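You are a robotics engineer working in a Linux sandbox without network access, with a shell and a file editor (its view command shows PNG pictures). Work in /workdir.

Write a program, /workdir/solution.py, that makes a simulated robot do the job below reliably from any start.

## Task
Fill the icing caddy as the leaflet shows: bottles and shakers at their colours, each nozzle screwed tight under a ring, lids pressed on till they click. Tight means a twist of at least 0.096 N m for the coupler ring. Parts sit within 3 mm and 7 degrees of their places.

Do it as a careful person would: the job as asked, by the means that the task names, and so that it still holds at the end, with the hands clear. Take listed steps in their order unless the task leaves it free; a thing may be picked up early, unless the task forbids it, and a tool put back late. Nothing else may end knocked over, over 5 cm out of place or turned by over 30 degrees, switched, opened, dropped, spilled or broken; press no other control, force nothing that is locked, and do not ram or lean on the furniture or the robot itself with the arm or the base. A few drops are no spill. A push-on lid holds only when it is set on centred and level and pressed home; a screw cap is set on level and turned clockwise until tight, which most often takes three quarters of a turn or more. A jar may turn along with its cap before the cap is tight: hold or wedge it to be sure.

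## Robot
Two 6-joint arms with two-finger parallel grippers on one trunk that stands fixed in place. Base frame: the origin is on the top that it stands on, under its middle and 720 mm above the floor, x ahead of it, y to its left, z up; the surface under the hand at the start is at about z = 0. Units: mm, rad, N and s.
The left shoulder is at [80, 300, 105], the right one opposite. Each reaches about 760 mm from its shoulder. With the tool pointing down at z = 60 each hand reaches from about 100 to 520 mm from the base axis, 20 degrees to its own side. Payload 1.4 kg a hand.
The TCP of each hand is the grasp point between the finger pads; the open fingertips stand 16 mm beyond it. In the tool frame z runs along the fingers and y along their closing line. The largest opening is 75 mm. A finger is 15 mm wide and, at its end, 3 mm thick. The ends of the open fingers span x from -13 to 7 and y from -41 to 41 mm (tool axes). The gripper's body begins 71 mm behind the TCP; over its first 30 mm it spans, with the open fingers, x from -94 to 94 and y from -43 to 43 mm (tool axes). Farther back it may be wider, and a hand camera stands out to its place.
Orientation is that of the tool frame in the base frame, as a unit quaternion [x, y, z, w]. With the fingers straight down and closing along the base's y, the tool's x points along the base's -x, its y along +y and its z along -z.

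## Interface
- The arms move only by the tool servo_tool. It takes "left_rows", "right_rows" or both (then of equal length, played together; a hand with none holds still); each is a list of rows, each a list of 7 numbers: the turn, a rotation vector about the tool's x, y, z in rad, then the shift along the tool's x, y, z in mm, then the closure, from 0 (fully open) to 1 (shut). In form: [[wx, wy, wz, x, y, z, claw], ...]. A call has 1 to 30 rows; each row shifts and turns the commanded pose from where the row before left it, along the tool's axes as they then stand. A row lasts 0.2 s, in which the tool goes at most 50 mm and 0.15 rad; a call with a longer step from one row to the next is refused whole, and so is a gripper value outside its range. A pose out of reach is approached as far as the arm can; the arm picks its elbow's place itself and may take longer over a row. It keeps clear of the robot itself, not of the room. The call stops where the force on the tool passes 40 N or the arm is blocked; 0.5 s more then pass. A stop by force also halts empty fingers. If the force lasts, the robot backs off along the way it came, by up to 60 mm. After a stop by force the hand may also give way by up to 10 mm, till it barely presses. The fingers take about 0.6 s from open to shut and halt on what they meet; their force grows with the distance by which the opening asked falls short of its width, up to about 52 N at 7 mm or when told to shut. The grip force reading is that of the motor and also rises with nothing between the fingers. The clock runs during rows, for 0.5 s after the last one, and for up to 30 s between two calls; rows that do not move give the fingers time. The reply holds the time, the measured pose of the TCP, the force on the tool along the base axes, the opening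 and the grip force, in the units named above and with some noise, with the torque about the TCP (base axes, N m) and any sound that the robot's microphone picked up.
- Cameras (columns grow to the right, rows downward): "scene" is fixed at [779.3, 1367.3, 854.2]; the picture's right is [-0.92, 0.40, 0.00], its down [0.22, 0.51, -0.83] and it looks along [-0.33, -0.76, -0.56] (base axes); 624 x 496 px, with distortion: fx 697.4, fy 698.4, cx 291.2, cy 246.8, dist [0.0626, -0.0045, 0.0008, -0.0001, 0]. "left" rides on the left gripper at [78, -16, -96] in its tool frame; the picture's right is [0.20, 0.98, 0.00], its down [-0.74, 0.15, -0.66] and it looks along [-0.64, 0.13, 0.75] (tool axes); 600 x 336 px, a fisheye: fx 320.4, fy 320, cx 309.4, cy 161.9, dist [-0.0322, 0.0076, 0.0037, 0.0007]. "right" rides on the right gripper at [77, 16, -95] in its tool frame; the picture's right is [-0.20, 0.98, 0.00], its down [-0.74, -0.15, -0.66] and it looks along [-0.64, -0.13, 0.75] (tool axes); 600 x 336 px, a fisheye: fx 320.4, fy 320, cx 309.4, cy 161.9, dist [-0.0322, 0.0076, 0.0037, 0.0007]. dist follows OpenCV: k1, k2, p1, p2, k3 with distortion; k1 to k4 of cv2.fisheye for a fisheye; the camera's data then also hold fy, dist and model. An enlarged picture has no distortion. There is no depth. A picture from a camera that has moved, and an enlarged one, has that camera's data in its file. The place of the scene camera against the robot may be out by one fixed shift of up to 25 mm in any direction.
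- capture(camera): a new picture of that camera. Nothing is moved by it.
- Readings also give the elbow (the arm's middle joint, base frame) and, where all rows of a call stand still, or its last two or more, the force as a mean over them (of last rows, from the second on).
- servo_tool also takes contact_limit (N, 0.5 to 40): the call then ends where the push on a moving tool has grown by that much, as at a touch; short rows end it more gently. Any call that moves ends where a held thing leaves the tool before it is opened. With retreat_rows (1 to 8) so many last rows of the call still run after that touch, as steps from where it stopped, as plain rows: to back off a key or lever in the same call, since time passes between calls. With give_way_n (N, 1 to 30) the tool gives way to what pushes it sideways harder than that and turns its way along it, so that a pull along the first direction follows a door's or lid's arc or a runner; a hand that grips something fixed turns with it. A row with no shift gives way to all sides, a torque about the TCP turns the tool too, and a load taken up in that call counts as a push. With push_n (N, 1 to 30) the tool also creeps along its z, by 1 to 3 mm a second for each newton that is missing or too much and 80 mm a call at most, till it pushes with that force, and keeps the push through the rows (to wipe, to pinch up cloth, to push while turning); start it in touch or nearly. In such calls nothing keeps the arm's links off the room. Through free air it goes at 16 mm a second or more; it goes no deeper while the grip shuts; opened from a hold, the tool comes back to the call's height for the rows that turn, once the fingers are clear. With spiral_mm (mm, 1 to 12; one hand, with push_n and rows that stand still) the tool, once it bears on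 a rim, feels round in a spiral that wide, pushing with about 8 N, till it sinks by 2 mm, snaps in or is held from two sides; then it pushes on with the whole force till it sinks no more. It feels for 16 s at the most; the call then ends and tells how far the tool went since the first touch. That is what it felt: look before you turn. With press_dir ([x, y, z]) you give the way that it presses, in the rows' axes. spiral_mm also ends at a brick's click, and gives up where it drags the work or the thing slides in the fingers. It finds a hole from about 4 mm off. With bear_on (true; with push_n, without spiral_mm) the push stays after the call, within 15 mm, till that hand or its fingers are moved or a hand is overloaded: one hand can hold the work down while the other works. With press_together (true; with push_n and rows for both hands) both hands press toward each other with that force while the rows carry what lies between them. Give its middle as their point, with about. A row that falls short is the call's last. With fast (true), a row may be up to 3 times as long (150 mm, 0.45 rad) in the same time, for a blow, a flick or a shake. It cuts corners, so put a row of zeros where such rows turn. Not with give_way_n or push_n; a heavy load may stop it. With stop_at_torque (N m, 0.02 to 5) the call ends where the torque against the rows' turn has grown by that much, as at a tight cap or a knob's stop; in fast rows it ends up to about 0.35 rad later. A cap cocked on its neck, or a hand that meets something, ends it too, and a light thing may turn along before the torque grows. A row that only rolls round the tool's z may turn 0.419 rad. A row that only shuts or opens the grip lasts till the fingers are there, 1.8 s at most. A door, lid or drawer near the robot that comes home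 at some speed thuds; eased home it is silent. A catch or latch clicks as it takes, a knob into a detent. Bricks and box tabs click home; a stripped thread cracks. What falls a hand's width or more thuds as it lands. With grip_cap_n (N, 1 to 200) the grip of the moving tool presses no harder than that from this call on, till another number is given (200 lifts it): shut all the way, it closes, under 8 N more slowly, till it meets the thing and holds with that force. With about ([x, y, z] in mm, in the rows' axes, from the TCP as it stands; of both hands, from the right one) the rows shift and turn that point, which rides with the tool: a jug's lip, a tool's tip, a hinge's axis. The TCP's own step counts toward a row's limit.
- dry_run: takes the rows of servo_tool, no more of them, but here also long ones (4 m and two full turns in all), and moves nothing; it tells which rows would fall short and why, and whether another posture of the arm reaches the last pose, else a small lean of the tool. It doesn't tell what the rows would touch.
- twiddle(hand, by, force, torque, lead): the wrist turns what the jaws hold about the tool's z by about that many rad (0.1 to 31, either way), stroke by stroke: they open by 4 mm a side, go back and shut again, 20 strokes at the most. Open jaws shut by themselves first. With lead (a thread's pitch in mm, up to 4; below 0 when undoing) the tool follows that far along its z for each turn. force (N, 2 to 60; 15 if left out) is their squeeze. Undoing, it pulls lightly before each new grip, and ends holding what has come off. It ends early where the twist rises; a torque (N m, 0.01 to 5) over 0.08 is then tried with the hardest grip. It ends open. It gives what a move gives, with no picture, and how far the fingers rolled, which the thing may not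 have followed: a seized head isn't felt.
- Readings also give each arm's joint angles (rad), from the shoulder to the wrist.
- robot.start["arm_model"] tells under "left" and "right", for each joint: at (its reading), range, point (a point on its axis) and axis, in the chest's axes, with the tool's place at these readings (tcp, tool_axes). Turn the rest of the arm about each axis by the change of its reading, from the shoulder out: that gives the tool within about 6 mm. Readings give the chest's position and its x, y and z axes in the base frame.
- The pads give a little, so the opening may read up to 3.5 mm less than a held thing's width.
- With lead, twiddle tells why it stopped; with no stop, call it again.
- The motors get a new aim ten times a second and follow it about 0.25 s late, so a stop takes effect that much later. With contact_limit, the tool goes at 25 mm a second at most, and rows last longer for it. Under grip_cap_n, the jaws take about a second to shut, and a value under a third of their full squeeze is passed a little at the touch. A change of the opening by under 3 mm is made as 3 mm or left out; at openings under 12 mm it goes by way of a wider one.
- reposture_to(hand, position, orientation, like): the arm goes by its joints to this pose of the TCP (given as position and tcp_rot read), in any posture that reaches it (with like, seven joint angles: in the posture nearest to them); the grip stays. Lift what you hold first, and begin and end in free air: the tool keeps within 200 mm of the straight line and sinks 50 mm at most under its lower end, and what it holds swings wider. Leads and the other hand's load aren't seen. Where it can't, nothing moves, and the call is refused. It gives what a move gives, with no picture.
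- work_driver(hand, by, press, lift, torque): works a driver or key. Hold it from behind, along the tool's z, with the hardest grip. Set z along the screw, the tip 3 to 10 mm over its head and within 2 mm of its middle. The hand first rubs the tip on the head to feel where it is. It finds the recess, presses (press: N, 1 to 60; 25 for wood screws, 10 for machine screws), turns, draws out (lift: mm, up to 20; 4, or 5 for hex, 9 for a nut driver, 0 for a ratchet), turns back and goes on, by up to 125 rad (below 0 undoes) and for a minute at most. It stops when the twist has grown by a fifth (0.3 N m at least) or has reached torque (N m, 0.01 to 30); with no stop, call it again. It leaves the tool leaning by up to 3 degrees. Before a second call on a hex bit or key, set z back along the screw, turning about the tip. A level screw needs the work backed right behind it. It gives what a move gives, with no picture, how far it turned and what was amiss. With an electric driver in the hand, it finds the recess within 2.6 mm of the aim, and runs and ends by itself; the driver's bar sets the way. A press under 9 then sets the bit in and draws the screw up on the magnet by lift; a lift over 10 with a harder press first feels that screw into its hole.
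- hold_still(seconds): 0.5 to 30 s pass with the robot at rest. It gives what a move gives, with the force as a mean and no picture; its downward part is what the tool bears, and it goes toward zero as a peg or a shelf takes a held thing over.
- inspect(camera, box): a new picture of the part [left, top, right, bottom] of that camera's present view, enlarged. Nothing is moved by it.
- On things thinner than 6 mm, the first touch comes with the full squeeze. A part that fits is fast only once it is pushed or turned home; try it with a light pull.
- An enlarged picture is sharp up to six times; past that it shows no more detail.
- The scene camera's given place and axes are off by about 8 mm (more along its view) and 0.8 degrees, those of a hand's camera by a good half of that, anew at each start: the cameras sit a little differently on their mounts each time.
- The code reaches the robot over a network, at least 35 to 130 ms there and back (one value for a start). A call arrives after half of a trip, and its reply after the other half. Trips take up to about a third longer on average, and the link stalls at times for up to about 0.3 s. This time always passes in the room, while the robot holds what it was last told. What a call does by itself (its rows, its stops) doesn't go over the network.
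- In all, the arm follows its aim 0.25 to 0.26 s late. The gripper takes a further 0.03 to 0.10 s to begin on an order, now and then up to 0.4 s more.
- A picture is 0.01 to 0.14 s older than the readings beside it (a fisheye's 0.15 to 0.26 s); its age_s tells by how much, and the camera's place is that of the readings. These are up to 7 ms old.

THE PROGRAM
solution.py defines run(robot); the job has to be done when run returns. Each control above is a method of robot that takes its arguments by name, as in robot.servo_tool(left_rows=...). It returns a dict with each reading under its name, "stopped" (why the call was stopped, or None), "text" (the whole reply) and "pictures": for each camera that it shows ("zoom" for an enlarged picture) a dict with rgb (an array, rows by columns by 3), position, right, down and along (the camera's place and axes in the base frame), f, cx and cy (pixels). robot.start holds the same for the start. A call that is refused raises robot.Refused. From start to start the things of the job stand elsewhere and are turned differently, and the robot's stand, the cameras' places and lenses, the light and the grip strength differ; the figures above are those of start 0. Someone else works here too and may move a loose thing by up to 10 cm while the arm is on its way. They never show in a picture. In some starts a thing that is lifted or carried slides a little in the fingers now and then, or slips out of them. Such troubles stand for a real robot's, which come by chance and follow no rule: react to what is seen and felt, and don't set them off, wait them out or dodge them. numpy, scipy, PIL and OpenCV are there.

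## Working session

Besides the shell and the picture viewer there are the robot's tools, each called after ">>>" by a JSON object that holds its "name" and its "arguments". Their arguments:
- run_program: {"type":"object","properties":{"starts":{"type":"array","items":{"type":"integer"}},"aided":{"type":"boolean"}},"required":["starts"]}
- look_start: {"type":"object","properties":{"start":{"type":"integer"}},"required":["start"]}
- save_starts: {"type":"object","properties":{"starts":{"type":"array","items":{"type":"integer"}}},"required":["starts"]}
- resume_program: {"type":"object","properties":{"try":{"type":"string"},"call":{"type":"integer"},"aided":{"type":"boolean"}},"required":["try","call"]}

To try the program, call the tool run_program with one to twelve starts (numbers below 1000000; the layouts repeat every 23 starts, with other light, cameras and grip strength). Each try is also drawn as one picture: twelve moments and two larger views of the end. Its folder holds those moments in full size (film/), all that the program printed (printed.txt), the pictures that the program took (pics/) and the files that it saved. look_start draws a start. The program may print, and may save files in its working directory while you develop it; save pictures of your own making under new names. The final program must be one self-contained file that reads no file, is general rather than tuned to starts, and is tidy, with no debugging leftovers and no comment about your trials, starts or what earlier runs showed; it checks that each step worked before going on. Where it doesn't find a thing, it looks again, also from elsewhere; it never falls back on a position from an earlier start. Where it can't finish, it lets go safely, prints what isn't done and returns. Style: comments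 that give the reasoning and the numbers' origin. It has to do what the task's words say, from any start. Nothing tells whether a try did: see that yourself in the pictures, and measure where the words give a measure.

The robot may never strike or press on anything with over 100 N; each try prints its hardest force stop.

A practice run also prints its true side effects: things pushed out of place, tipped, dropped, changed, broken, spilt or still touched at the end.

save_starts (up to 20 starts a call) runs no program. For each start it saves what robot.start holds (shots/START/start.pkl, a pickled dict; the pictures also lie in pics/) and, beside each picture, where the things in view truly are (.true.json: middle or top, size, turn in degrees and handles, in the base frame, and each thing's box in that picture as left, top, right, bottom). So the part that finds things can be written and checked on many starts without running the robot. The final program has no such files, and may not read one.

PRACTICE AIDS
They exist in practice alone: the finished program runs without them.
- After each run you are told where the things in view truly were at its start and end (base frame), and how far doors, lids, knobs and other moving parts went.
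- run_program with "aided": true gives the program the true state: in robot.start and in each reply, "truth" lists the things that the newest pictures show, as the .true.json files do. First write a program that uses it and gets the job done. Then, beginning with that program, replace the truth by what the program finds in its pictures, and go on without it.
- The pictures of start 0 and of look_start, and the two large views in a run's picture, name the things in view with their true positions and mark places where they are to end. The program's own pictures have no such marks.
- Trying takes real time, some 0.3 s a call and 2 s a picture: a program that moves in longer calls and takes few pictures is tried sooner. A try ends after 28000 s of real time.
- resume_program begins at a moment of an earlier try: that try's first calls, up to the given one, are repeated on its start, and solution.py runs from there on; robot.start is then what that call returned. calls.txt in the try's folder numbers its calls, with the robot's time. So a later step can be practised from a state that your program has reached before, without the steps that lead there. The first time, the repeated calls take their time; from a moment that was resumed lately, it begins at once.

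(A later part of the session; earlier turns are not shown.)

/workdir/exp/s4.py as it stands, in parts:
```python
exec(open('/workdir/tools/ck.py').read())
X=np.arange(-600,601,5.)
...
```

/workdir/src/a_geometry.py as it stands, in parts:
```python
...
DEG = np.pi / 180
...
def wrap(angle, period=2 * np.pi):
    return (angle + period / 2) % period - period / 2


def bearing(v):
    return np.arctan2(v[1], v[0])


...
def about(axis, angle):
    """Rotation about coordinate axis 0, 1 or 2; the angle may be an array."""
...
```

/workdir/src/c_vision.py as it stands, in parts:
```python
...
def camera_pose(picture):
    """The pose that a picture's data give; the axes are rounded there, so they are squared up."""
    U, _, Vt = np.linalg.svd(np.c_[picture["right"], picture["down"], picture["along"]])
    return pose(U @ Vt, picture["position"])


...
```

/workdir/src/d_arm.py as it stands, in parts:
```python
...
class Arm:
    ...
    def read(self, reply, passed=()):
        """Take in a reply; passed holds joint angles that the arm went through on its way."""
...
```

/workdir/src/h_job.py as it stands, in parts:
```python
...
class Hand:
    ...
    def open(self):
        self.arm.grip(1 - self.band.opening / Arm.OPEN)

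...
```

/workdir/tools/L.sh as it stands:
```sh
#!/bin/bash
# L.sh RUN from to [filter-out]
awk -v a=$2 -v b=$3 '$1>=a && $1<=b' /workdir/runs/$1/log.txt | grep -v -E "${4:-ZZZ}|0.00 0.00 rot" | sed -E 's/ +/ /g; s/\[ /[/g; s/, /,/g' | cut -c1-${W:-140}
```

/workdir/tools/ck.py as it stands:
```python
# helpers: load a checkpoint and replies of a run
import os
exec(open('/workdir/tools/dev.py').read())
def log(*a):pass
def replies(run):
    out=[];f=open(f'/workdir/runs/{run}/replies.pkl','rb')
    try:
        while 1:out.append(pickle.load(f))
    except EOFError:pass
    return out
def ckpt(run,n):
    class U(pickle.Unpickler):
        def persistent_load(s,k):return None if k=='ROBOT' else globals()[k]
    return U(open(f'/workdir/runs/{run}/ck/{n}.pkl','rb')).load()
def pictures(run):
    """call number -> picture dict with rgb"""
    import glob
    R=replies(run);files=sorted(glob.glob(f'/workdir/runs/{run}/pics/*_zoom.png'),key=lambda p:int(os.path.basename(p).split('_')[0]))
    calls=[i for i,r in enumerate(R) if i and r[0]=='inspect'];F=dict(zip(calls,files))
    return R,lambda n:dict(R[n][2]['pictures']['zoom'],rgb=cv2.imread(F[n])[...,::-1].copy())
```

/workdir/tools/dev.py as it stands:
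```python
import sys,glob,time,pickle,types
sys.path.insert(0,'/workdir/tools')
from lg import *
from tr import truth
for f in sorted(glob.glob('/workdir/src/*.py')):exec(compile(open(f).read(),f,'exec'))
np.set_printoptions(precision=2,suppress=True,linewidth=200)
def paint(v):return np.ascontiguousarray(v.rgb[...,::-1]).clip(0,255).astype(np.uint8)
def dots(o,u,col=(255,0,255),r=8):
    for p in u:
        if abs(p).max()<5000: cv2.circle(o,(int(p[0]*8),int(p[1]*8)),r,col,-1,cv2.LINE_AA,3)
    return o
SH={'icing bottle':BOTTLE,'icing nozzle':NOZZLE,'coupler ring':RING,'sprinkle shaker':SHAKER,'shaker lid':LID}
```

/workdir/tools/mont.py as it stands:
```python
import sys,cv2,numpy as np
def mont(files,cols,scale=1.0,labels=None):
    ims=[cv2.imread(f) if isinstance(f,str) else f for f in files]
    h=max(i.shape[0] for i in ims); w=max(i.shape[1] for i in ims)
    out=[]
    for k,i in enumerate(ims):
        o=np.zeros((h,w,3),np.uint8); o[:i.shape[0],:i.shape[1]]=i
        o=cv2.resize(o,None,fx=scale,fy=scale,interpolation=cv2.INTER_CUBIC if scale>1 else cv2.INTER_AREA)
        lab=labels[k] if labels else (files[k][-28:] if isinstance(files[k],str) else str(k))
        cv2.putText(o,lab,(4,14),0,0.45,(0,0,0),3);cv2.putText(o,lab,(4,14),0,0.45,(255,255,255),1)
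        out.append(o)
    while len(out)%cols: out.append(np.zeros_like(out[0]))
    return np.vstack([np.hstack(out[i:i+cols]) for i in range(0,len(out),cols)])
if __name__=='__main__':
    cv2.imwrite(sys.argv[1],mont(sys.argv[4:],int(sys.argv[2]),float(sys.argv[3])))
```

View /workdir/v/a.png

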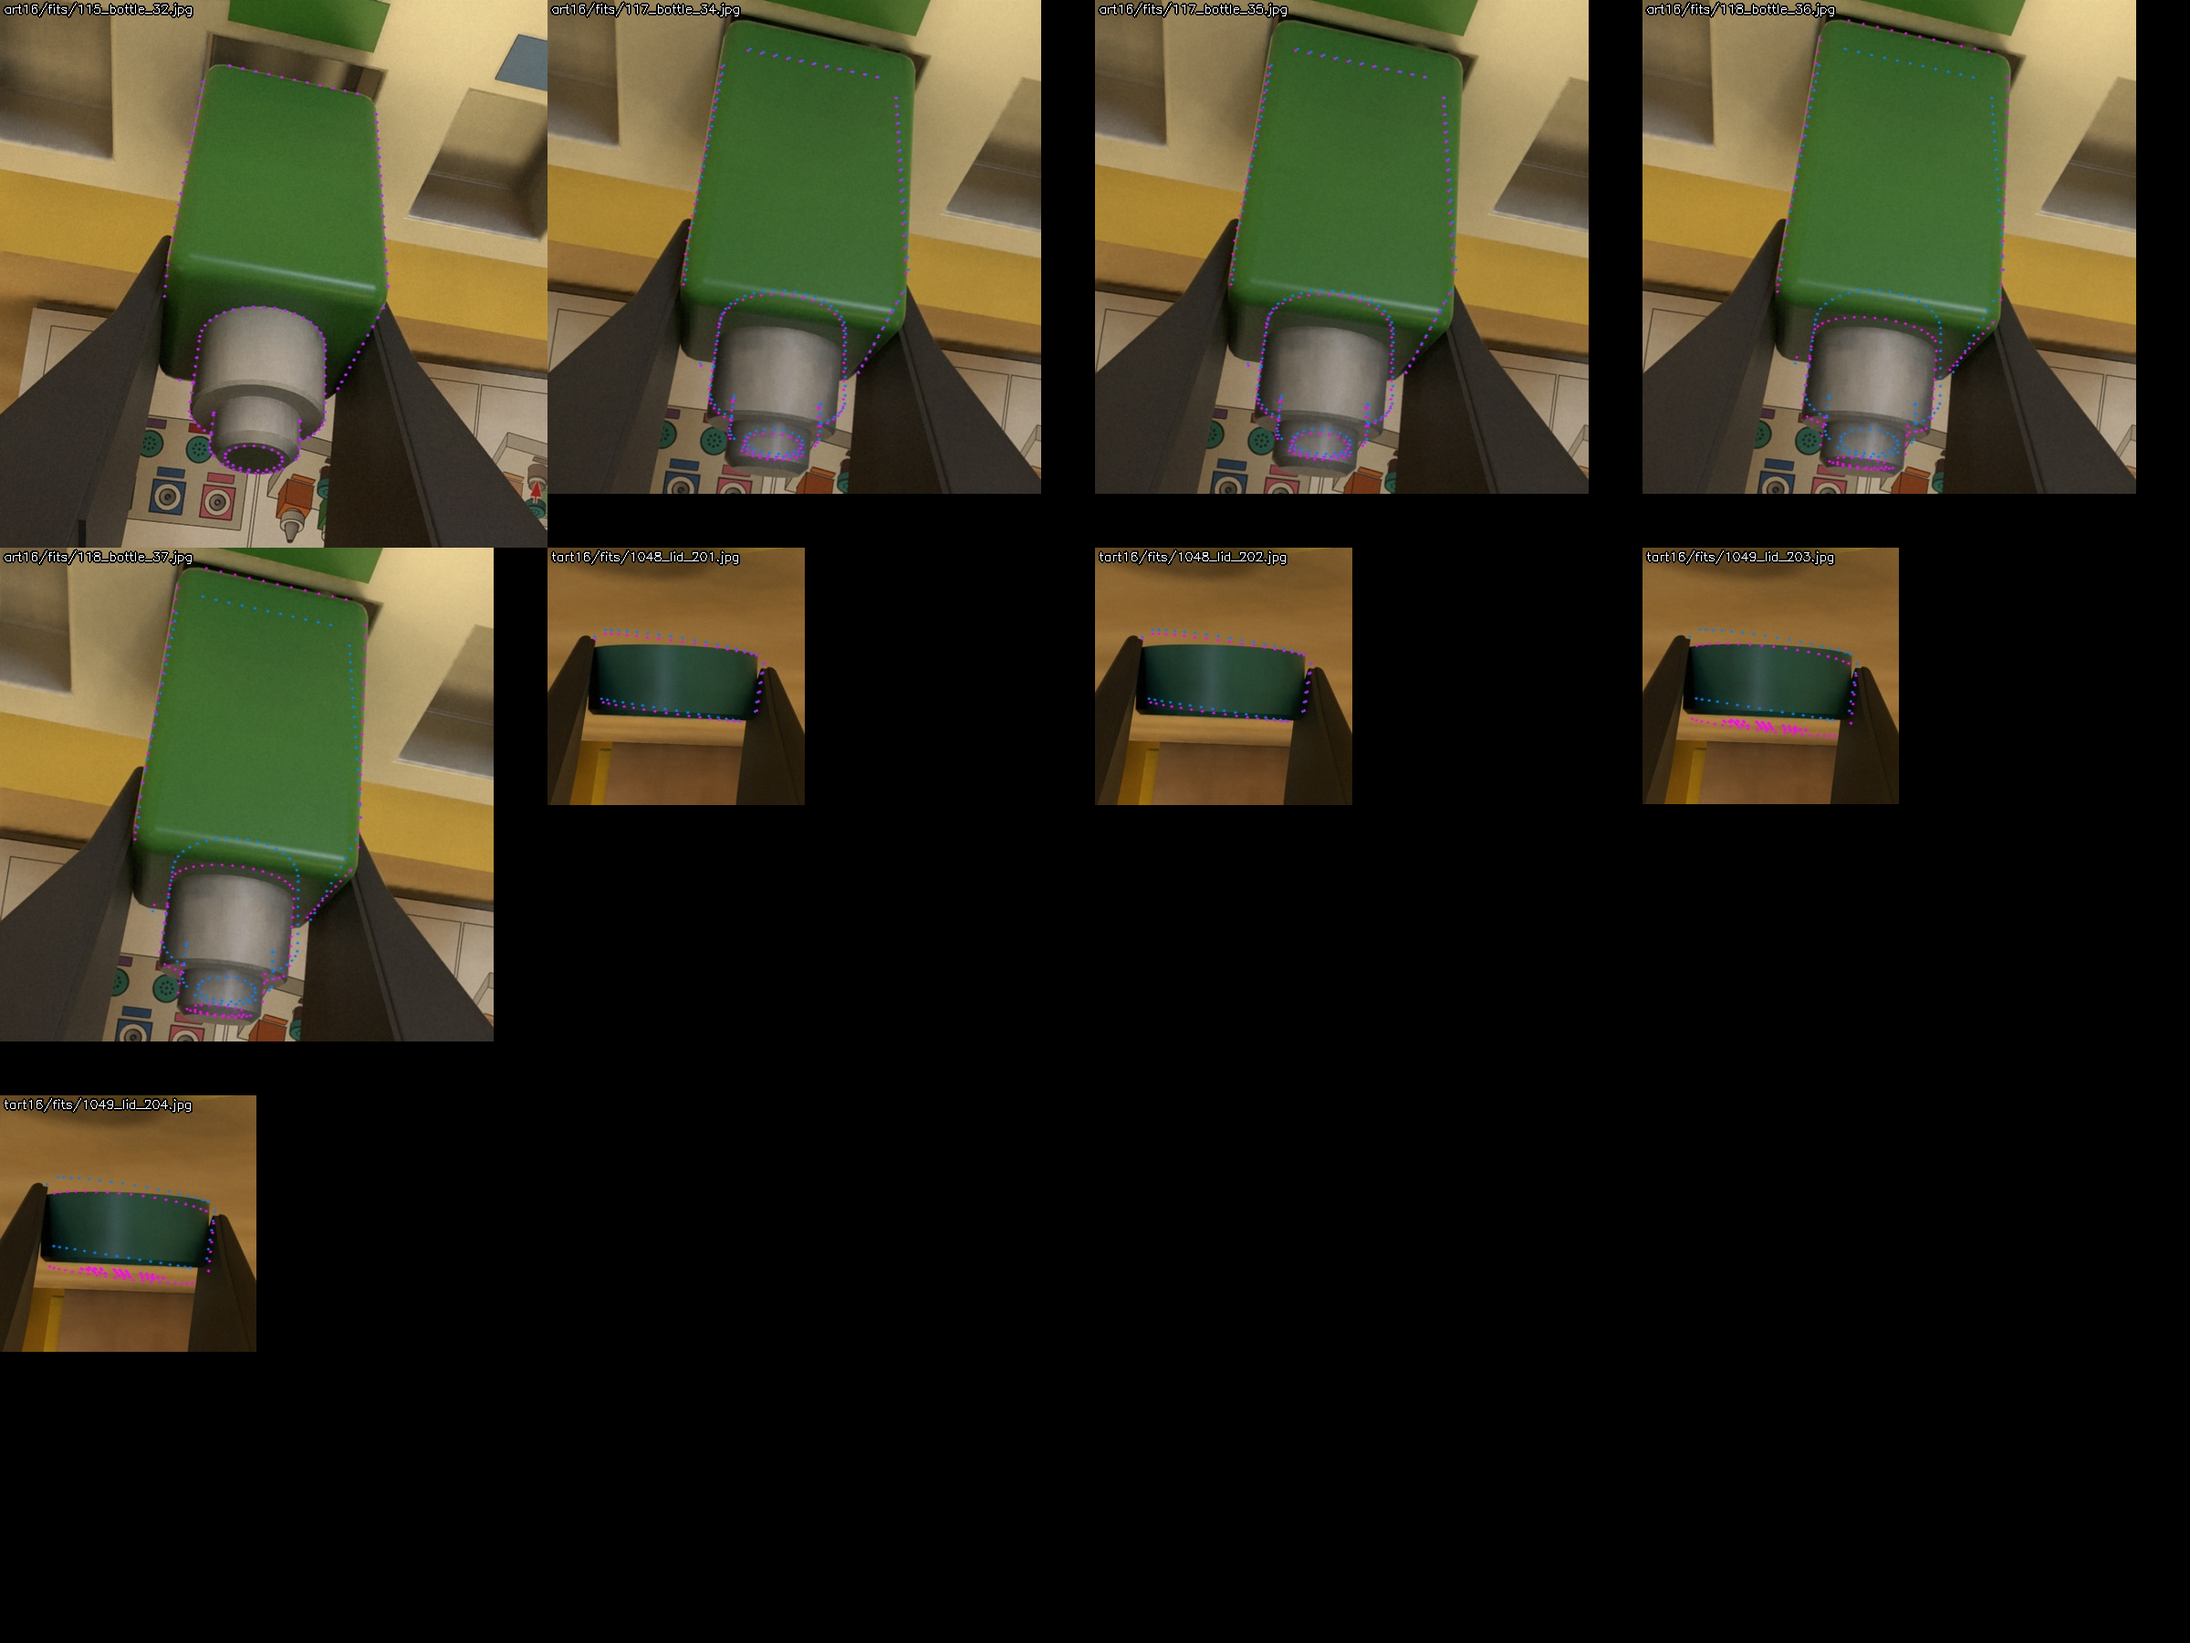

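```bash
cd /workdir && W=150 tools/L.sh 032_start17 192 242 "guess|route|colours|fit Caddy|CHECK"; echo; W=150 tools/L.sh 032_start2 252 275 "guess|route|fit (Caddy|bottle)"; python3 tools/mont.py v/a.png 4 0.7 $(ls runs/032_start17/fits/{207,210,236,239}_bottle*.jpg | awk -F/ '{split($4,a,"_"); if(!s[a[1]]++)print}') $(ls runs/032_start2/fits/26[0-7]_nozzle*.jpg | awk -F/ '{split($4,a,"_"); if(!s[a[1]]++)print}')
```

```text
192 move [2. -6. -6. -0. -1. 5.] t 292.3 F [-3.2,-0.5,-1.4] M [-0.01,-0.06,-0.02] open 51.6 gf 0.1 
193 fit bottle 0.76 0.99 rot [-0.2 0.7 -0.5] xyz [1.2 1. 2.2]
194 move [-1. -0. 18. -20. -2. -1.] t 295.4 F [-0.8,-1.0,0.2] M [-0.01,-0.01,-0.03] open 51.6 gf 0.0 
195 move [-1. 17. -12. -1. 4. 2.] t 298.1 F [3.0,1.1,0.9] M [0.01,0.0,-0.02] open 51.6 gf 0.2 
196 fit bottle 0.69 1.00 rot [-0.2 -0.1 -0. ] xyz [0. 0.7 -0.9]
196 pickmiss rot [-0.1 0.3 -0.1] xyz [2.6 -0. -4.8]
197 move [-2. 6. -7. 5. -1. -7.] t 301.0 F [3.8,0.5,0.7] M [0.02,0.02,0.02] open 51.6 gf 0.0 
198 fit bottle 0.71 1.00 rot [-0.1 0. -0.1] xyz [0.5 0.5 0.4]
198 pickmiss rot [-0.1 0.1 0.3] xyz [0.2 -0.9 -0.3]
199 grip t 302.5 F [2.4,-0.5,0.6] M [-0.01,0.03,0.01] open 39.8 gf 21.3 
200 move [-1. 4. -9. 7. -2. -1.] t 304.4 F [-3.1,0.2,-1.6] M [0.0,-0.05,0.01] open 39.8 gf 21.3 
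201 fit bottle 0.69 0.96 rot [0.1 -0. 0.1] xyz [0. -0. 0.1]
202 move [-0. -0. 7. -13. 0. 2.] t 310.2 F [-2.1,2.1,-1.8] M [0.01,-0.03,0.01] open 39.8 gf 20.8 
203 fit bottle 0.66 0.96 rot [-0.1 -0. 0. ] xyz [0. 0. -0.1]
204 move [1. 4. 3. 5. -1. -2.] t 312.9 F [-0.1,-0.9,-0.7] M [0.05,0.01,0.01] open 39.8 gf 21.3 
205 fit bottle 0.70 0.96 rot [0.3 0.2 -0.2] xyz [-0. -0.3 -0.5]
205 hover rot [0.7 0.7 0.4] xyz [-1.7 2.6 24.7]
206 move [-3. -3. 5. -1. -0. -1.] t 315.7 F [1.1,0.3,-0.7] M [0.08,0.01,0.04] open 39.8 gf 21.2 
207 fit bottle 0.67 0.96 rot [0.1 -0.1 0. ] xyz [-0. -0.1 -0.2]
207 hover rot [0.1 0.1 -0.2] xyz [-1.1 0.4 26.7]
208 move [-1. -27. -29. 3. 0. -4.] t 319.2 F [1.3,-1.1,9.5] M [0.18,0.22,0.01] open 39.8 gf 26.6 
209 fit bottle 0.11 0.96 rot [0.5 0.5 -0.5] xyz [-0. 0.3 -0.7]
209 fit bottle 0.11 0.96 rot [0.5 0.5 -0.5] xyz [-0. 0.3 -0.7]
210 fit bottle 0.19 0.91 rot [16.5 2.3 2.4] xyz [2.8 -7.2 -11.6]
210 fit bottle 0.19 0.91 rot [16.5 2.3 2.4] xyz [2.8 -7.2 -11.6]
210 TROUBLE the bottle is not to be seen in the fingers
211 move [2. -1. 3. -3. 1. 5.] t 322.2 F [-1.5,0.9,-2.2] M [0.01,0.02,0.02] open 39.6 gf 26.4 
212 move [-1. -3. 7. -2. -2. 0.] t 327.4 F [-0.4,-0.2,-0.4] M [0.02,0.04,0.0] open 39.6 gf 26.5 
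213 fit bottle 0.26 0.95 rot [12.1 1.7 2. ] xyz [2.2 -6.4 -8.3]
213 fit bottle 0.26 0.95 rot [12.1 1.7 2. ] xyz [2.2 -6.4 -8.3]
214 fit bottle 0.27 0.95 rot [12.5 1.9 1.9] xyz [2.2 -6.5 -8.2]
214 fit bottle 0.27 0.95 rot [12.5 1.9 1.9] xyz [2.2 -6.5 -8.2]
215 move [-3. 0. -2. 0. 1. -3.] t 329.8 F [2.2,-0.2,-0.6] M [0.0,0.04,-0.02] open 39.6 gf 26.8 
216 move [-0. -13. 3. 2. 1. 0.] t 331.8 F [3.7,-0.7,1.4] M [0.03,0.02,0.02] open 39.6 gf 26.7 
216 down [497. 342.1 8.4] 0
219 move [2. -4. -33. 16. 1. 1.] t 337.4 F [-0.8,-0.5,-0.4] M [0.0,-0.05,0.02] open 51.6 gf 0.0 
220 fit bottle 0.79 0.87 rot [0.3 1. -0.5] xyz [3.8 -9.7 -11.4]
221 move [-2. -3. -10. 7. -8. 2.] t 341.0 F [3.0,0.4,1.1] M [0.05,0.0,0.0] open 0.0 gf 0.0 
222 fit bottle 0.64 0.84 rot [0.4 -0.3 -0. ] xyz [0.1 0.1 0.6]
222 fit bottle 0.77 0.82 rot [-0.3 -0.1 0.1] xyz [0.3 -0.1 0.4]
222 fit bottle 0.85 0.82 rot [0.1 -0.3 -0.1] xyz [0.3 0. 0.2]
222 PLAN orange bottle 1.4 at [484.2 341.2 6. ] lean 0 w 40 q [0.1,0.7,1.14,1.19,-0.01,-0.02] tilt 8 halt None
223 move [2. 12. -10. 4. 4. 2.] t 345.7 F [0.8,-0.1,1.0] M [-0.04,-0.02,0.03] open 51.6 gf 0.1 
224 fit bottle 0.73 1.00 rot [-0.1 0.1 0.3] xyz [0.9 -2. -1.2]
225 move [2. 1. 2. -2. -1. -1.] t 347.6 F [2.7,0.5,0.2] M [-0.03,0.03,0.0] open 51.6 gf 0.1 
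226 move [-1. 5. -3. 3. 6. -0.] t 350.3 F [3.1,0.3,0.4] M [-0.02,0.0,0.01] open 51.6 gf 0.1 
227 fit bottle 0.71 1.00 rot [-0.2 0. -0. ] xyz [-1.1 0.4 -0.6]
227 pickmiss rot [-0.1 0.4 0. ] xyz [-0.7 1.1 -1.7]
228 move [1. -6. 15. -8. 2. -2.] t 353.0 F [-1.4,1.1,1.3] M [-0.01,0.03,-0.01] open 51.6 gf 0.0 
229 fit bottle 0.71 1.00 rot [0. 0.1 0.1] xyz [0.4 -0.8 0.4]
229 pickmiss rot [-0.2 0. 0.1] xyz [-1.4 -0.7 -0.5]
230 grip t 354.5 F [-0.2,-0.5,2.6] M [-0.01,0.0,0.02] open 39.8 gf 20.9 
231 move [-1. 2. 8. -8. -0. -1.] t 356.4 F [-2.4,-1.3,-2.2] M [0.02,-0.01,0.02] open 39.8 gf 21.8 
232 fit bottle 0.71 0.96 rot [-0.2 0. 0.1] xyz [0.1 0.1 0.2]
233 move [0. -3. -3. 0. 3. -1.] t 362.4 F [-1.2,2.8,-2.1] M [0.02,0.02,0.02] open 39.8 gf 20.7 
234 fit bottle 0.67 0.96 rot [0. -0. 0.1] xyz [0.1 -0. -0.1]
235 move [1. 3. -4. 5. 0. 0.] t 365.2 F [-0.2,-0.7,-0.7] M [0.05,-0.03,0.02] open 39.8 gf 20.7 
236 fit bottle 0.68 0.96 rot [0.3 0.1 -0.1] xyz [0. -0.3 -0.4]
236 hover rot [0.2 0.4 0.3] xyz [-0.8 0.7 26.8]
237 move [-2. -30. -27. 3. -1. 1.] t 368.7 F [1.1,-1.9,11.4] M [0.17,0.19,0.03] open 39.8 gf 27.5 
238 fit bottle 0.09 0.96 rot [0.4 0.6 -0.7] xyz [-0. 0.2 -0.6]
238 fit bottle 0.09 0.96 rot [0.4 0.6 -0.7] xyz [-0. 0.2 -0.6]
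239 fit bottle 0.21 0.92 rot [16.6 2.7 2.1] xyz [2.8 -7.7 -11.4]
239 fit bottle 0.21 0.92 rot [16.6 2.7 2.1] xyz [2.8 -7.7 -11.4]
239 TROUBLE the bottle is not to be seen in the fingers
240 move [3. -5. 5. -4. 3. -1.] t 371.7 F [-3.0,1.9,-1.5] M [0.0,0.04,-0.01] open 39.6 gf 27.3 
241 move [0. 2. 4. 1. -7. 3.] t 376.9 F [-0.1,-0.4,-0.4] M [-0.01,0.03,-0.05] open 39.6 gf 27.2 
242 fit bottle 0.24 0.95 rot [14. 2.7 1.5] xyz [2.2 -6.3 -9.1]
242 fit bottle 0.24 0.95 rot [14. 2.7 1.5] xyz [2.2 -6.3 -9.1]

252 fit nozzle 0.65 0.69 rot [0.1 0. 0. ] xyz [-0. -0. 0.2]
252 hover rot [-0.2 0.1 0. ] xyz [1. -0.5 12.3]
253 move [-3. -1. -14. 15. -1. -0.] t 372.0 F [2.6,0.3,4.5] M [0.0,0.0,-0.02] open 17.9 gf 25.5 
254 fit nozzle 0.60 0.68 rot [0. -0. 0.] xyz [0. 0. 0.]
254 pushed rot [-0. -0.1 0.1] xyz [0.3 -0.2 -0.3]
257 move [3. -1. -2. -0. -0. 2.] t 376.8 F [-0.9,1.3,-1.5] M [-0.02,-0.03,0.04] open 31.2 gf 0.0 
258 fit nozzle 0.70 1.00 rot [-0.2 0.1 0.1] xyz [-0.1 -0.2 -0.1]
258 placed [True,True] rot [0.1 -0.2 125. ] xyz [0. -0.1 -0.1]
258 CHECKPOINT 258
258 PLAN nozzle of the green bottle 12.5 at [124.9 -578.7 12.1] lean 104 w 19.5 q [-1.89,0.16,2.34,0.68,-0.59,1.49] tilt 35 halt (array([365.3,-96.5,1
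259 move [1. -7. 4. -4. 14. 6.] t 389.1 F [0.1,-1.6,0.9] M [0.02,0.02,-0.01] open 31.2 gf 0.0 
260 fit nozzle 0.64 0.99 rot [0.1 0.1 -0.2] xyz [1.1 -0.3 -1.1]
261 move [-1. -3. 4. -1. 6. 7.] t 391.1 F [0.9,-0.6,0.0] M [0.05,0.03,-0.02] open 31.2 gf 0.1 
262 move [3. -3. 1. 1. 3. -1.] t 393.3 F [0.5,0.5,1.9] M [0.1,0.03,-0.01] open 31.2 gf 0.0 
263 fit nozzle 0.62 1.00 rot [-0.1 0.1 0.1] xyz [0.5 0.6 -0.5]
263 pickmiss rot [-0.1 -0. 0. ] xyz [0.2 -0.1 -0.2]
264 grip t 394.9 F [0.1,-0.9,1.4] M [0.03,0.0,-0.02] open 18.3 gf 25.1 
265 move [2. 9. -6. 8. -1. 1.] t 396.9 F [-0.4,-0.1,-1.0] M [-0.05,0.03,0.01] open 18.3 gf 24.6 
266 fit nozzle 0.37 0.82 rot [-2.3 0.4 0.2] xyz [0.1 -0. 1.2]
266 fit nozzle 0.37 0.82 rot [-2.3 0.4 0.2] xyz [0.1 -0. 1.2]
267 fit nozzle 0.39 0.85 rot [-5.2 -7.3 -3.7] xyz [-0.3 -0.1 0.9]
267 fit nozzle 0.39 0.85 rot [-5.2 -7.3 -3.7] xyz [-0.3 -0.1 0.9]
267 TROUBLE the nozzle is not to be seen in the fingers
268 move [1. 6. -1. -4. 0. 0.] t 399.8 F [-0.7,-0.7,-0.3] M [-0.02,0.01,-0.01] open 18.3 gf 25.4 
270 move [-10. 0. -5. 12. -6. -7.] t 412.0 F [0.7,-0.4,0.5] M [-0.01,0.03,-0.01] open 18.3 gf 25.0 
271 fit nozzle 0.54 0.84 rot [-2.5 0.1 0.2] xyz [0.1 0.1 1. ]
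272 move [-2. -7. 5. -1. -1. -0.] t 414.2 F [-0.6,-1.0,1.3] M [0.0,0.03,0.03] open 18.3 gf 25.0 
273 move [1. -2. -10. 4. 1. -0.] t 416.4 F [0.0,-1.3,2.5] M [0.0,0.03,-0.02] open 18.3 gf 25.3 
273 down [367.8 -95.2 12. ] 24
```

View /workdir/v/a.png

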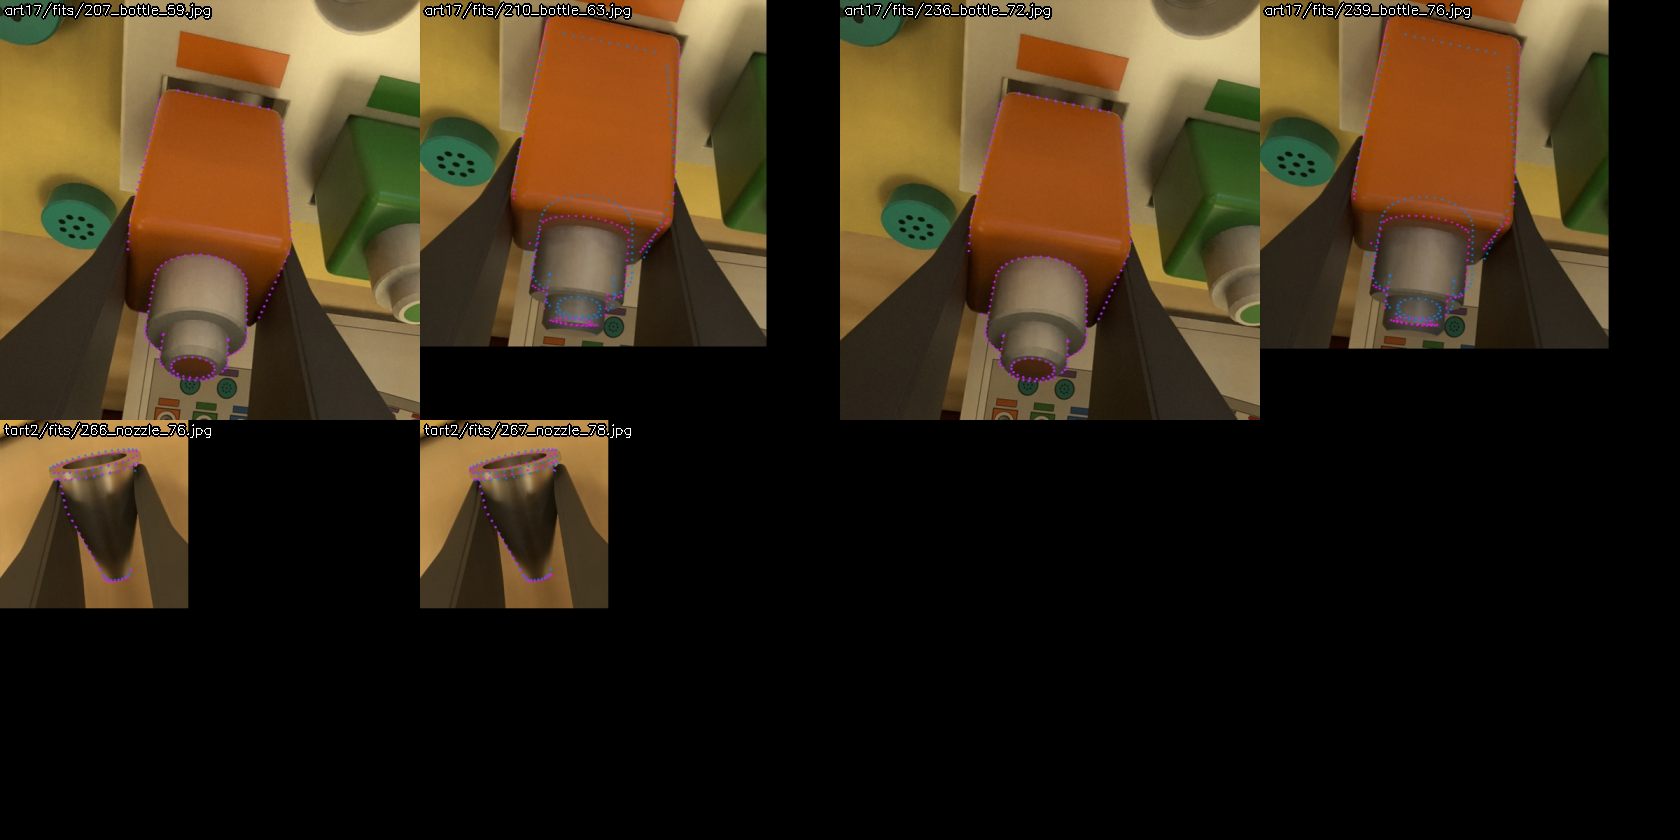

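```bash
cd /workdir && cat > exp/s5.py <<'E'
exec(open('/workdir/tools/ck.py').read())
import re
num=lambda s:[float(x) for x in re.findall(r'-?\d+\.?\d*',s)]
want=sys.argv[1]
rows=[]
for run in sorted(glob.glob('runs/03[02-9]_*'))+sorted(glob.glob('runs/025_*')):
    run=run[5:];L=open(f'runs/{run}/log.txt').read().split('\n');R=None;kind=None;hov=[];cad=None
    for l in L:
        w=l.split()
        if len(w)<2:continue
        if w[1]=='caddy' and len(w)>4:cad=num(l)[-1]*DEG
        if w[1]=='PLAN':kind=w[2] if w[3]=='of' else w[3];hov=[]
        if w[1]=='hover':hov.append((int(w[0]),num(l)[1:]))
        if hov and kind==want and w[1] in('pushed','TROUBLE'):
            R=R or replies(run);n=hov[-1][0];cam=camera_pose(R[n][2]['pictures']['zoom'])
            a=bearing(-cam[:3,2]);Q=about(2,cad-a)  # x toward the camera
            h=np.array(hov[-1][1]);p=np.array(num(l)[1:]) if w[1]=='pushed' else np.full(6,np.nan)
            print(run[4:].ljust(8),n,len(hov),'first z %.1f'%hov[0][1][5],'hover',(Q@h[3:]).round(1),'pushed',(Q@p[3:]).round(1),'rot',(Q@p[:3]).round(1),'view %d'%(wrap(a-cad)/DEG))
            rows.append(np.r_[Q@h[3:],Q@p[3:]]);hov=[]
rows=np.array(rows);print(np.nanmean(rows,0),np.nanstd(rows,0))
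E
export OPENBLAS_NUM_THREADS=1; timeout 500 python3 exp/s5.py bottle | sed -E 's/ +/ /g'
```

```text
start10 184 1 first z 27.5 hover [-0.9 -0. 27.5] pushed [-0.4 1.2 0.3] rot [0.1 0. 0.2] view -99
start10 204 2 first z 25.5 hover [-0.6 0.7 27.6] pushed [ 0.9 0.5 -0.3] rot [ 0.1 -0.4 0.1] view -99
start10 222 1 first z 27.7 hover [ 0.7 -0.8 27.7] pushed [-0.8 0.5 -0.3] rot [-0.5 -0. -0.4] view 166
start10 242 2 first z 27.7 hover [ 0.7 -0.7 23.6] pushed [-0.5 0.2 -0.7] rot [-0.2 -0. -0.2] view 168
start4 87 1 first z 28.2 hover [-0.2 0.3 28.2] pushed [-0.3 0.1 -0.6] rot [-0.1 0.1 0.1] view -80
start4 125 1 first z 26.4 hover [ 1.1 -0.6 26.4] pushed [ 0.7 -0.5 -0.6] rot [-0.1 -0.2 0.2] view 13
start4 163 1 first z 25.3 hover [-0.4 -0.6 25.3] pushed [-0.6 -0.2 -0.6] rot [-0.3 0.2 0.2] view -79
start4 207 1 first z 25.7 hover [-0.4 0.7 25.7] pushed [ 0.5 -0.3 -0.7] rot [-0.1 -0.1 -0.1] view 15
start16 73 1 first z 28.3 hover [-0.9 0.6 28.3] pushed [ 1.3 -0.8 0.3] rot [ 0.4 -0.2 0.3] view -83
start16 115 2 first z 22.5 hover [-0.3 -0.7 30.1] pushed [nan nan nan] rot [nan nan nan] view -83
start16 166 1 first z 27.6 hover [-0.6 -0.8 27.6] pushed [-0.6 0.2 -0.5] rot [0. 0. 0.6] view -82
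start16 208 1 first z 27.0 hover [-0.1 0.5 27. ] pushed [-0.3 -0.2 0.3] rot [-0.3 0.1 0.3] view -82
start16 248 1 first z 25.1 hover [ 1. -0.5 25.1] pushed [ 0.8 -1. -0.8] rot [-0.1 0.1 -0.3] view 10
start17 85 3 first z 25.5 hover [-1. -0.7 26.5] pushed [-0.2 0. -0.2] rot [ 0.3 -0.3 0.2] view -79
start17 125 2 first z 27.8 hover [-0.6 -0.8 23.7] pushed [-0.2 -0.8 -0.5] rot [-0.2 -0.2 0.2] view 12
start17 165 2 first z 28.4 hover [ 0.9 0.4 25.4] pushed [-0.4 0.4 -0.5] rot [-0. -0.1 0.1] view -79
start17 207 2 first z 24.7 hover [-0.6 -1. 26.7] pushed [nan nan nan] rot [nan nan nan] view -78
start17 236 1 first z 26.8 hover [-0.8 -0.6 26.8] pushed [nan nan nan] rot [nan nan nan] view -78
start17 274 3 first z 26.3 hover [-0.3 0.3 24.3] pushed [ 0.1 -0.2 0.2] rot [-0.1 0.1 0.3] view -78
start19 70 1 first z 28.0 hover [-1.2 0. 28. ] pushed [ 0.1 1.4 -0.2] rot [ 0.2 0. -0.5] view -103
start19 90 2 first z 23.8 hover [-0.1 -0.5 25.6] pushed [ 0.8 1.3 -0.5] rot [ 0.2 -0.1 -0.7] view -105
start19 109 1 first z 28.6 hover [ 0.3 0.4 28.6] pushed [-0.7 -0.4 -0.2] rot [-0.3 0. -0.1] view 168
start19 136 3 first z 24.1 hover [ 0.3 0.1 26.4] pushed [-0.4 -0.7 -0.5] rot [-0.3 0. 0. ] view 168
start2 131 1 first z 26.7 hover [-0.3 0.1 26.7] pushed [-0.3 0.9 -0.9] rot [0.2 0. 0.4] view -101
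start2 150 1 first z 26.5 hover [ 0.5 0.4 26.5] pushed [-0.8 1.2 -0.2] rot [-0.3 -0.2 -0.1] view 169
start2 170 1 first z 26.6 hover [ 0.7 0.9 26.6] pushed [ 0.5 -0.4 -1.2] rot [-0.1 0.2 0.1] view 168
start2 195 3 first z 24.1 hover [ 0.1 0.8 25.7] pushed [ 0.4 -0.1 -1.5] rot [-0.2 0.1 0. ] view 170
start6 108 3 first z 26.3 hover [ 0.8 -0.2 28.5] pushed [-0.4 0.7 0.1] rot [-0.1 0. 0.3] view -82
start6 152 1 first z 24.1 hover [-0.4 -0.3 24.1] pushed [-0. 0.5 -0.1] rot [-0.2 0.2 0.2] view -82
start6 190 1 first z 27.5 hover [-0.7 -0. 27.5] pushed [ 0.3 0.1 -0.5] rot [-0.1 0. 0.5] view -81
start6 236 2 first z 25.5 hover [-0.9 -0.1 26.4] pushed [-0.4 -0.1 0. ] rot [-0.2 0. 0.2] view -82
start7 93 2 first z 24.9 hover [-0.1 1. 27.1] pushed [-0.2 1.7 -0.5] rot [ 0.1 -0.2 0.1] view -99
start7 113 2 first z 27.2 hover [-0.2 -0.1 25.1] pushed [-0. 2. -0.5] rot [ 0.2 -0.1 0.3] view -99
start7 132 1 first z 26.1 hover [-0. 0.9 26.1] pushed [-2.3 0.4 0.1] rot [-0.2 0.1 0.3] view 166
start7 150 1 first z 23.4 hover [-0.5 0. 23.4] pushed [-1.8 0.3 -0.4] rot [-0. 0.2 0.4] view 168
start0 208 2 first z 29.6 hover [-0.7 -0.4 28.4] pushed [-1.6 0.3 1.7] rot [-0.6 1.6 -0.2] view -159
start0 252 4 first z 26.6 hover [-0.2 0.4 25.6] pushed [ 0.9 0.4 -0.4] rot [ 0.2 -0.2 0.2] view -77
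start0 298 3 first z 25.4 hover [-1.1 0.3 23.5] pushed [ 2. -0.5 0. ] rot [-0.2 -0.1 0. ] view 12
start0 338 1 first z 25.6 hover [-0.7 1. 25.6] pushed [1.5 0.5 0.1] rot [-0. -0.1 0. ] view -77
start1 67 1 first z 25.4 hover [-0.4 0.1 25.4] pushed [-0.6 0.1 -0.7] rot [-0.1 0. 0.3] view -79
start2 256 3 first z 27.1 hover [-0.2 1. 26.5] pushed [-0. 2.1 -0.1] rot [ 0. -0.1 -0.2] view -101
start2 281 2 first z 25.4 hover [-1.1 0.1 25.8] pushed [-0.7 1.4 -0.1] rot [ 0.1 0. -0.4] view 169
start2 304 2 first z 26.7 hover [ 0.3 -0.7 24.4] pushed [-0.2 0.6 -0.4] rot [-0.1 0.1 -0.2] view 169
start2 326 3 first z 24.8 hover [-0.9 0.8 27.6] pushed [ 0.3 0.6 -1.1] rot [-0.2 0.3 -0.2] view 171
start3 100 4 first z 26.6 hover [-0.7 0.7 26.8] pushed [ 0. 1.1 -1.8] rot [-0. -0.1 0.2] view -82
start3 151 3 first z 26.1 hover [-0.8 0.4 25.7] pushed [ 0.8 -1.4 -0.2] rot [-0.8 0.6 -0.6] view 7
start3 195 4 first z 26.1 hover [-0.7 -0.4 25.5] pushed [ 0.1 -0.6 -0.6] rot [-0.2 -0.1 -0.3] view 7
start3 236 1 first z 26.1 hover [-0.4 -0.6 26.1] pushed [ 0.1 0.9 -0.3] rot [-0.2 0.4 -0.2] view -83
start7 99 1 first z 26.9 hover [ 0.8 0.3 26.9] pushed [ 0.2 2.1 -0.6] rot [0.2 0. 0.1] view -101
start7 117 1 first z 27.2 hover [-0.6 0.1 27.2] pushed [ 0.4 1.3 -0.7] rot [ 0. -0.1 0. ] view -100
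start7 139 3 first z 27.7 hover [-0.7 0.8 27.6] pushed [-1.5 0.6 -0.4] rot [-0.1 0.2 0. ] view 166
start7 159 1 first z 24.2 hover [ 0. 0.3 24.2] pushed [-0.9 0.2 -0.7] rot [-0. 0.2 0.1] view 168
start8 127 2 first z 26.6 hover [-0.1 -0.7 25.2] pushed [-0.1 1. -0.8] rot [ 0.1 -0. 0.2] view -80
start8 169 1 first z 23.2 hover [ 0.2 -0.2 23.2] pushed [ 0.5 -1.3 -0.3] rot [-0.3 0.1 0.2] view 9
start8 209 2 first z 22.8 hover [-0. -0.9 24.9] pushed [ 0.3 0.4 -0.3] rot [-0.2 0. 0.1] view -81
start8 255 3 first z 26.0 hover [ 0.4 0.5 26.6] pushed [ 1. -0.8 -0.3] rot [-0.3 0.1 0. ] view 9
[-0.23 0.03 26.22 -0.05 0.31 -0.38] [0.6 0.58 1.48 0.8 0.82 0.5 ]
```

```bash
cd /workdir && sed -i 's|Q=about(2,cad-a)|Q=about(2,-(cad+round((a-cad)/(np.pi/2))*np.pi/2))|' exp/s5.py; export OPENBLAS_NUM_THREADS=1; timeout 500 python3 exp/s5.py bottle | sed -E 's/ +/ /g; s/ rot.*view/ v/; s/first z//' | awk '{printf "%s%s",$0,(NR%2?"  |  ":"\n")}'
```

```text
start10 184 1  27.5 hover [-0.1 -0.9 27.5] pushed [-1.2 -0.2 0.3] v -99  |  start10 204 2  25.5 hover [-0.8 -0.5 27.6] pushed [-0.3 1. -0.3] v -99
start10 222 1  27.7 hover [ 0.9 0.5 27.7] pushed [-0.7 -0.7 -0.3] v 166  |  start10 242 2  27.7 hover [ 0.8 0.6 23.6] pushed [-0.3 -0.5 -0.7] v 168
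start4 87 1  28.2 hover [ 0. -0.4 28.2] pushed [ 0.2 -0.2 -0.6] v -80  |  start4 125 1  26.4 hover [-0.6 1.1 26.4] pushed [-0.4 0.8 -0.6] v 13
start4 163 1  25.3 hover [ 0.7 0.3 25.3] pushed [ 0.6 -0.2 -0.6] v -79  |  start4 207 1  25.7 hover [ 0. -0.8 25.7] pushed [-0.4 0.5 -0.7] v 15
start16 73 1  28.3 hover [ 0.4 -1.1 28.3] pushed [-0.6 1.4 0.3] v -83  |  start16 115 2  22.5 hover [ 0.6 0.4 30.1] pushed [nan nan nan] v -83
start16 166 1  27.6 hover [ 1. 0.3 27.6] pushed [ 0.4 -0.5 -0.5] v -82  |  start16 208 1  27.0 hover [-0.2 -0.5 27. ] pushed [ 0.4 -0.1 0.3] v -82
start16 248 1  25.1 hover [-0.6 1. 25.1] pushed [-0.2 1.3 -0.8] v 10  |  start17 85 3  25.5 hover [ 1.3 0. 26.5] pushed [ 0.1 -0.1 -0.2] v -79
start17 125 2  27.8 hover [ 0.9 0.4 23.7] pushed [ 0.6 0.6 -0.5] v 12  |  start17 165 2  28.4 hover [-1. 0.1 25.4] pushed [ 0.1 -0.6 -0.5] v -79
start17 207 2  24.7 hover [ 1.1 0.5 26.7] pushed [nan nan nan] v -78  |  start17 236 1  26.8 hover [ 1.1 0.1 26.8] pushed [nan nan nan] v -78
start17 274 3  26.3 hover [ 0.1 -0.4 24.3] pushed [0.1 0.2 0.2] v -78  |  start19 70 1  28.0 hover [-0.3 -1.2 28. ] pushed [-1.3 0.4 -0.2] v -103
start19 90 2  23.8 hover [ 0.5 -0.2 25.6] pushed [-1. 1.1 -0.5] v -105  |  start19 109 1  28.6 hover [-0.3 0.4 28.6] pushed [ 0.2 -0.8 -0.2] v 168
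start19 136 3  24.1 hover [ 0. 0.3 26.4] pushed [ 0.6 -0.5 -0.5] v 168  |  start2 131 1  26.7 hover [-0.2 -0.3 26.7] pushed [-0.9 -0.1 -0.9] v -101
start2 150 1  26.5 hover [-0.3 0.6 26.5] pushed [-1.3 -0.6 -0.2] v 169  |  start2 170 1  26.6 hover [-0.7 0.9 26.6] pushed [ 0.5 0.4 -1.2] v 168
start2 195 3  24.1 hover [-0.8 0.2 25.7] pushed [ 0.2 0.4 -1.5] v 170  |  start6 108 3  26.3 hover [-0.5 0.6 28.5] pushed [-0.1 -0.8 0.1] v -82
start6 152 1  24.1 hover [ 0.6 -0. 24.1] pushed [-0.3 -0.4 -0.1] v -82  |  start6 190 1  27.5 hover [ 0.6 -0.4 27.5] pushed [-0.3 0.1 -0.5] v -81
start6 236 2  25.5 hover [ 0.8 -0.5 26.4] pushed [ 0.4 -0.1 0. ] v -82  |  start7 93 2  24.9 hover [-1. 0.1 27.1] pushed [-1.7 0.1 -0.5] v -99
start7 113 2  27.2 hover [ 0.1 -0.2 25.1] pushed [-2. 0.3 -0.5] v -99  |  start7 132 1  26.1 hover [-0.9 0.2 26.1] pushed [-0.9 -2.2 0.1] v 166
start7 150 1  23.4 hover [-0.1 -0.5 23.4] pushed [-0.6 -1.7 -0.4] v 168  |  start0 208 2  29.6 hover [ 0.8 0.1 28.4] pushed [ 1.3 -0.9 1.7] v -159
start0 252 4  26.6 hover [ 0. -0.4 25.6] pushed [-1. 0.1 -0.4] v -77  |  start0 298 3  25.4 hover [ 0.7 -0.8 23.5] pushed [-1.5 1.5 0. ] v 12
start0 338 1  25.6 hover [ 0.1 -1.2 25.6] pushed [-1.6 0.4 0.1] v -77  |  start1 67 1  25.4 hover [ 0.3 -0.3 25.4] pushed [ 0.4 -0.4 -0.7] v -79
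start2 256 3  27.1 hover [-1. 0. 26.5] pushed [-2.1 0.4 -0.1] v -101  |  start2 281 2  25.4 hover [-0.3 -1.1 25.8] pushed [-1.5 -0.4 -0.1] v 169
start2 304 2  26.7 hover [ 0.8 0.2 24.4] pushed [-0.6 -0.1 -0.4] v 169  |  start2 326 3  24.8 hover [-0.9 -0.8 27.6] pushed [-0.5 0.4 -1.1] v 171
start3 100 4  26.6 hover [ 0.1 -1. 26.8] pushed [-0.7 -0.8 -1.8] v -82  |  start3 151 3  26.1 hover [ 0.4 -0.8 25.7] pushed [ 0.2 1.6 -0.2] v 7
start3 195 4  26.1 hover [ 0.8 -0.1 25.5] pushed [ 0.3 0.6 -0.6] v 7  |  start3 236 1  26.1 hover [ 0.6 0.2 26.1] pushed [-0.6 -0.6 -0.3] v -83
start7 99 1  26.9 hover [-0.1 0.8 26.9] pushed [-2. 0.6 -0.6] v -101  |  start7 117 1  27.2 hover [-0.2 -0.6 27.2] pushed [-1.2 0.6 -0.7] v -100
start7 139 3  27.7 hover [-1. -0.5 27.6] pushed [-0.9 -1.3 -0.4] v 166  |  start7 159 1  24.2 hover [-0.3 0.1 24.2] pushed [-0.4 -0.8 -0.7] v 168
start8 127 2  26.6 hover [ 0.5 0.5 25.2] pushed [-0.5 -0.9 -0.8] v -80  |  start8 169 1  23.2 hover [ 0. 0.3 23.2] pushed [ 0.4 1.3 -0.3] v 9
start8 209 2  22.8 hover [ 0.6 0.7 24.9] pushed [-0.4 -0.1 -0.3] v -81  |  start8 255 3  26.0 hover [-0.6 -0.2 26.6] pushed [-0.3 1.2 -0.3] v 9
[ 0.07 -0.08 26.22 -0.44 0.01 -0.38] [0.63 0.58 1.48 0.76 0.8 0.5 ]  |  
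```

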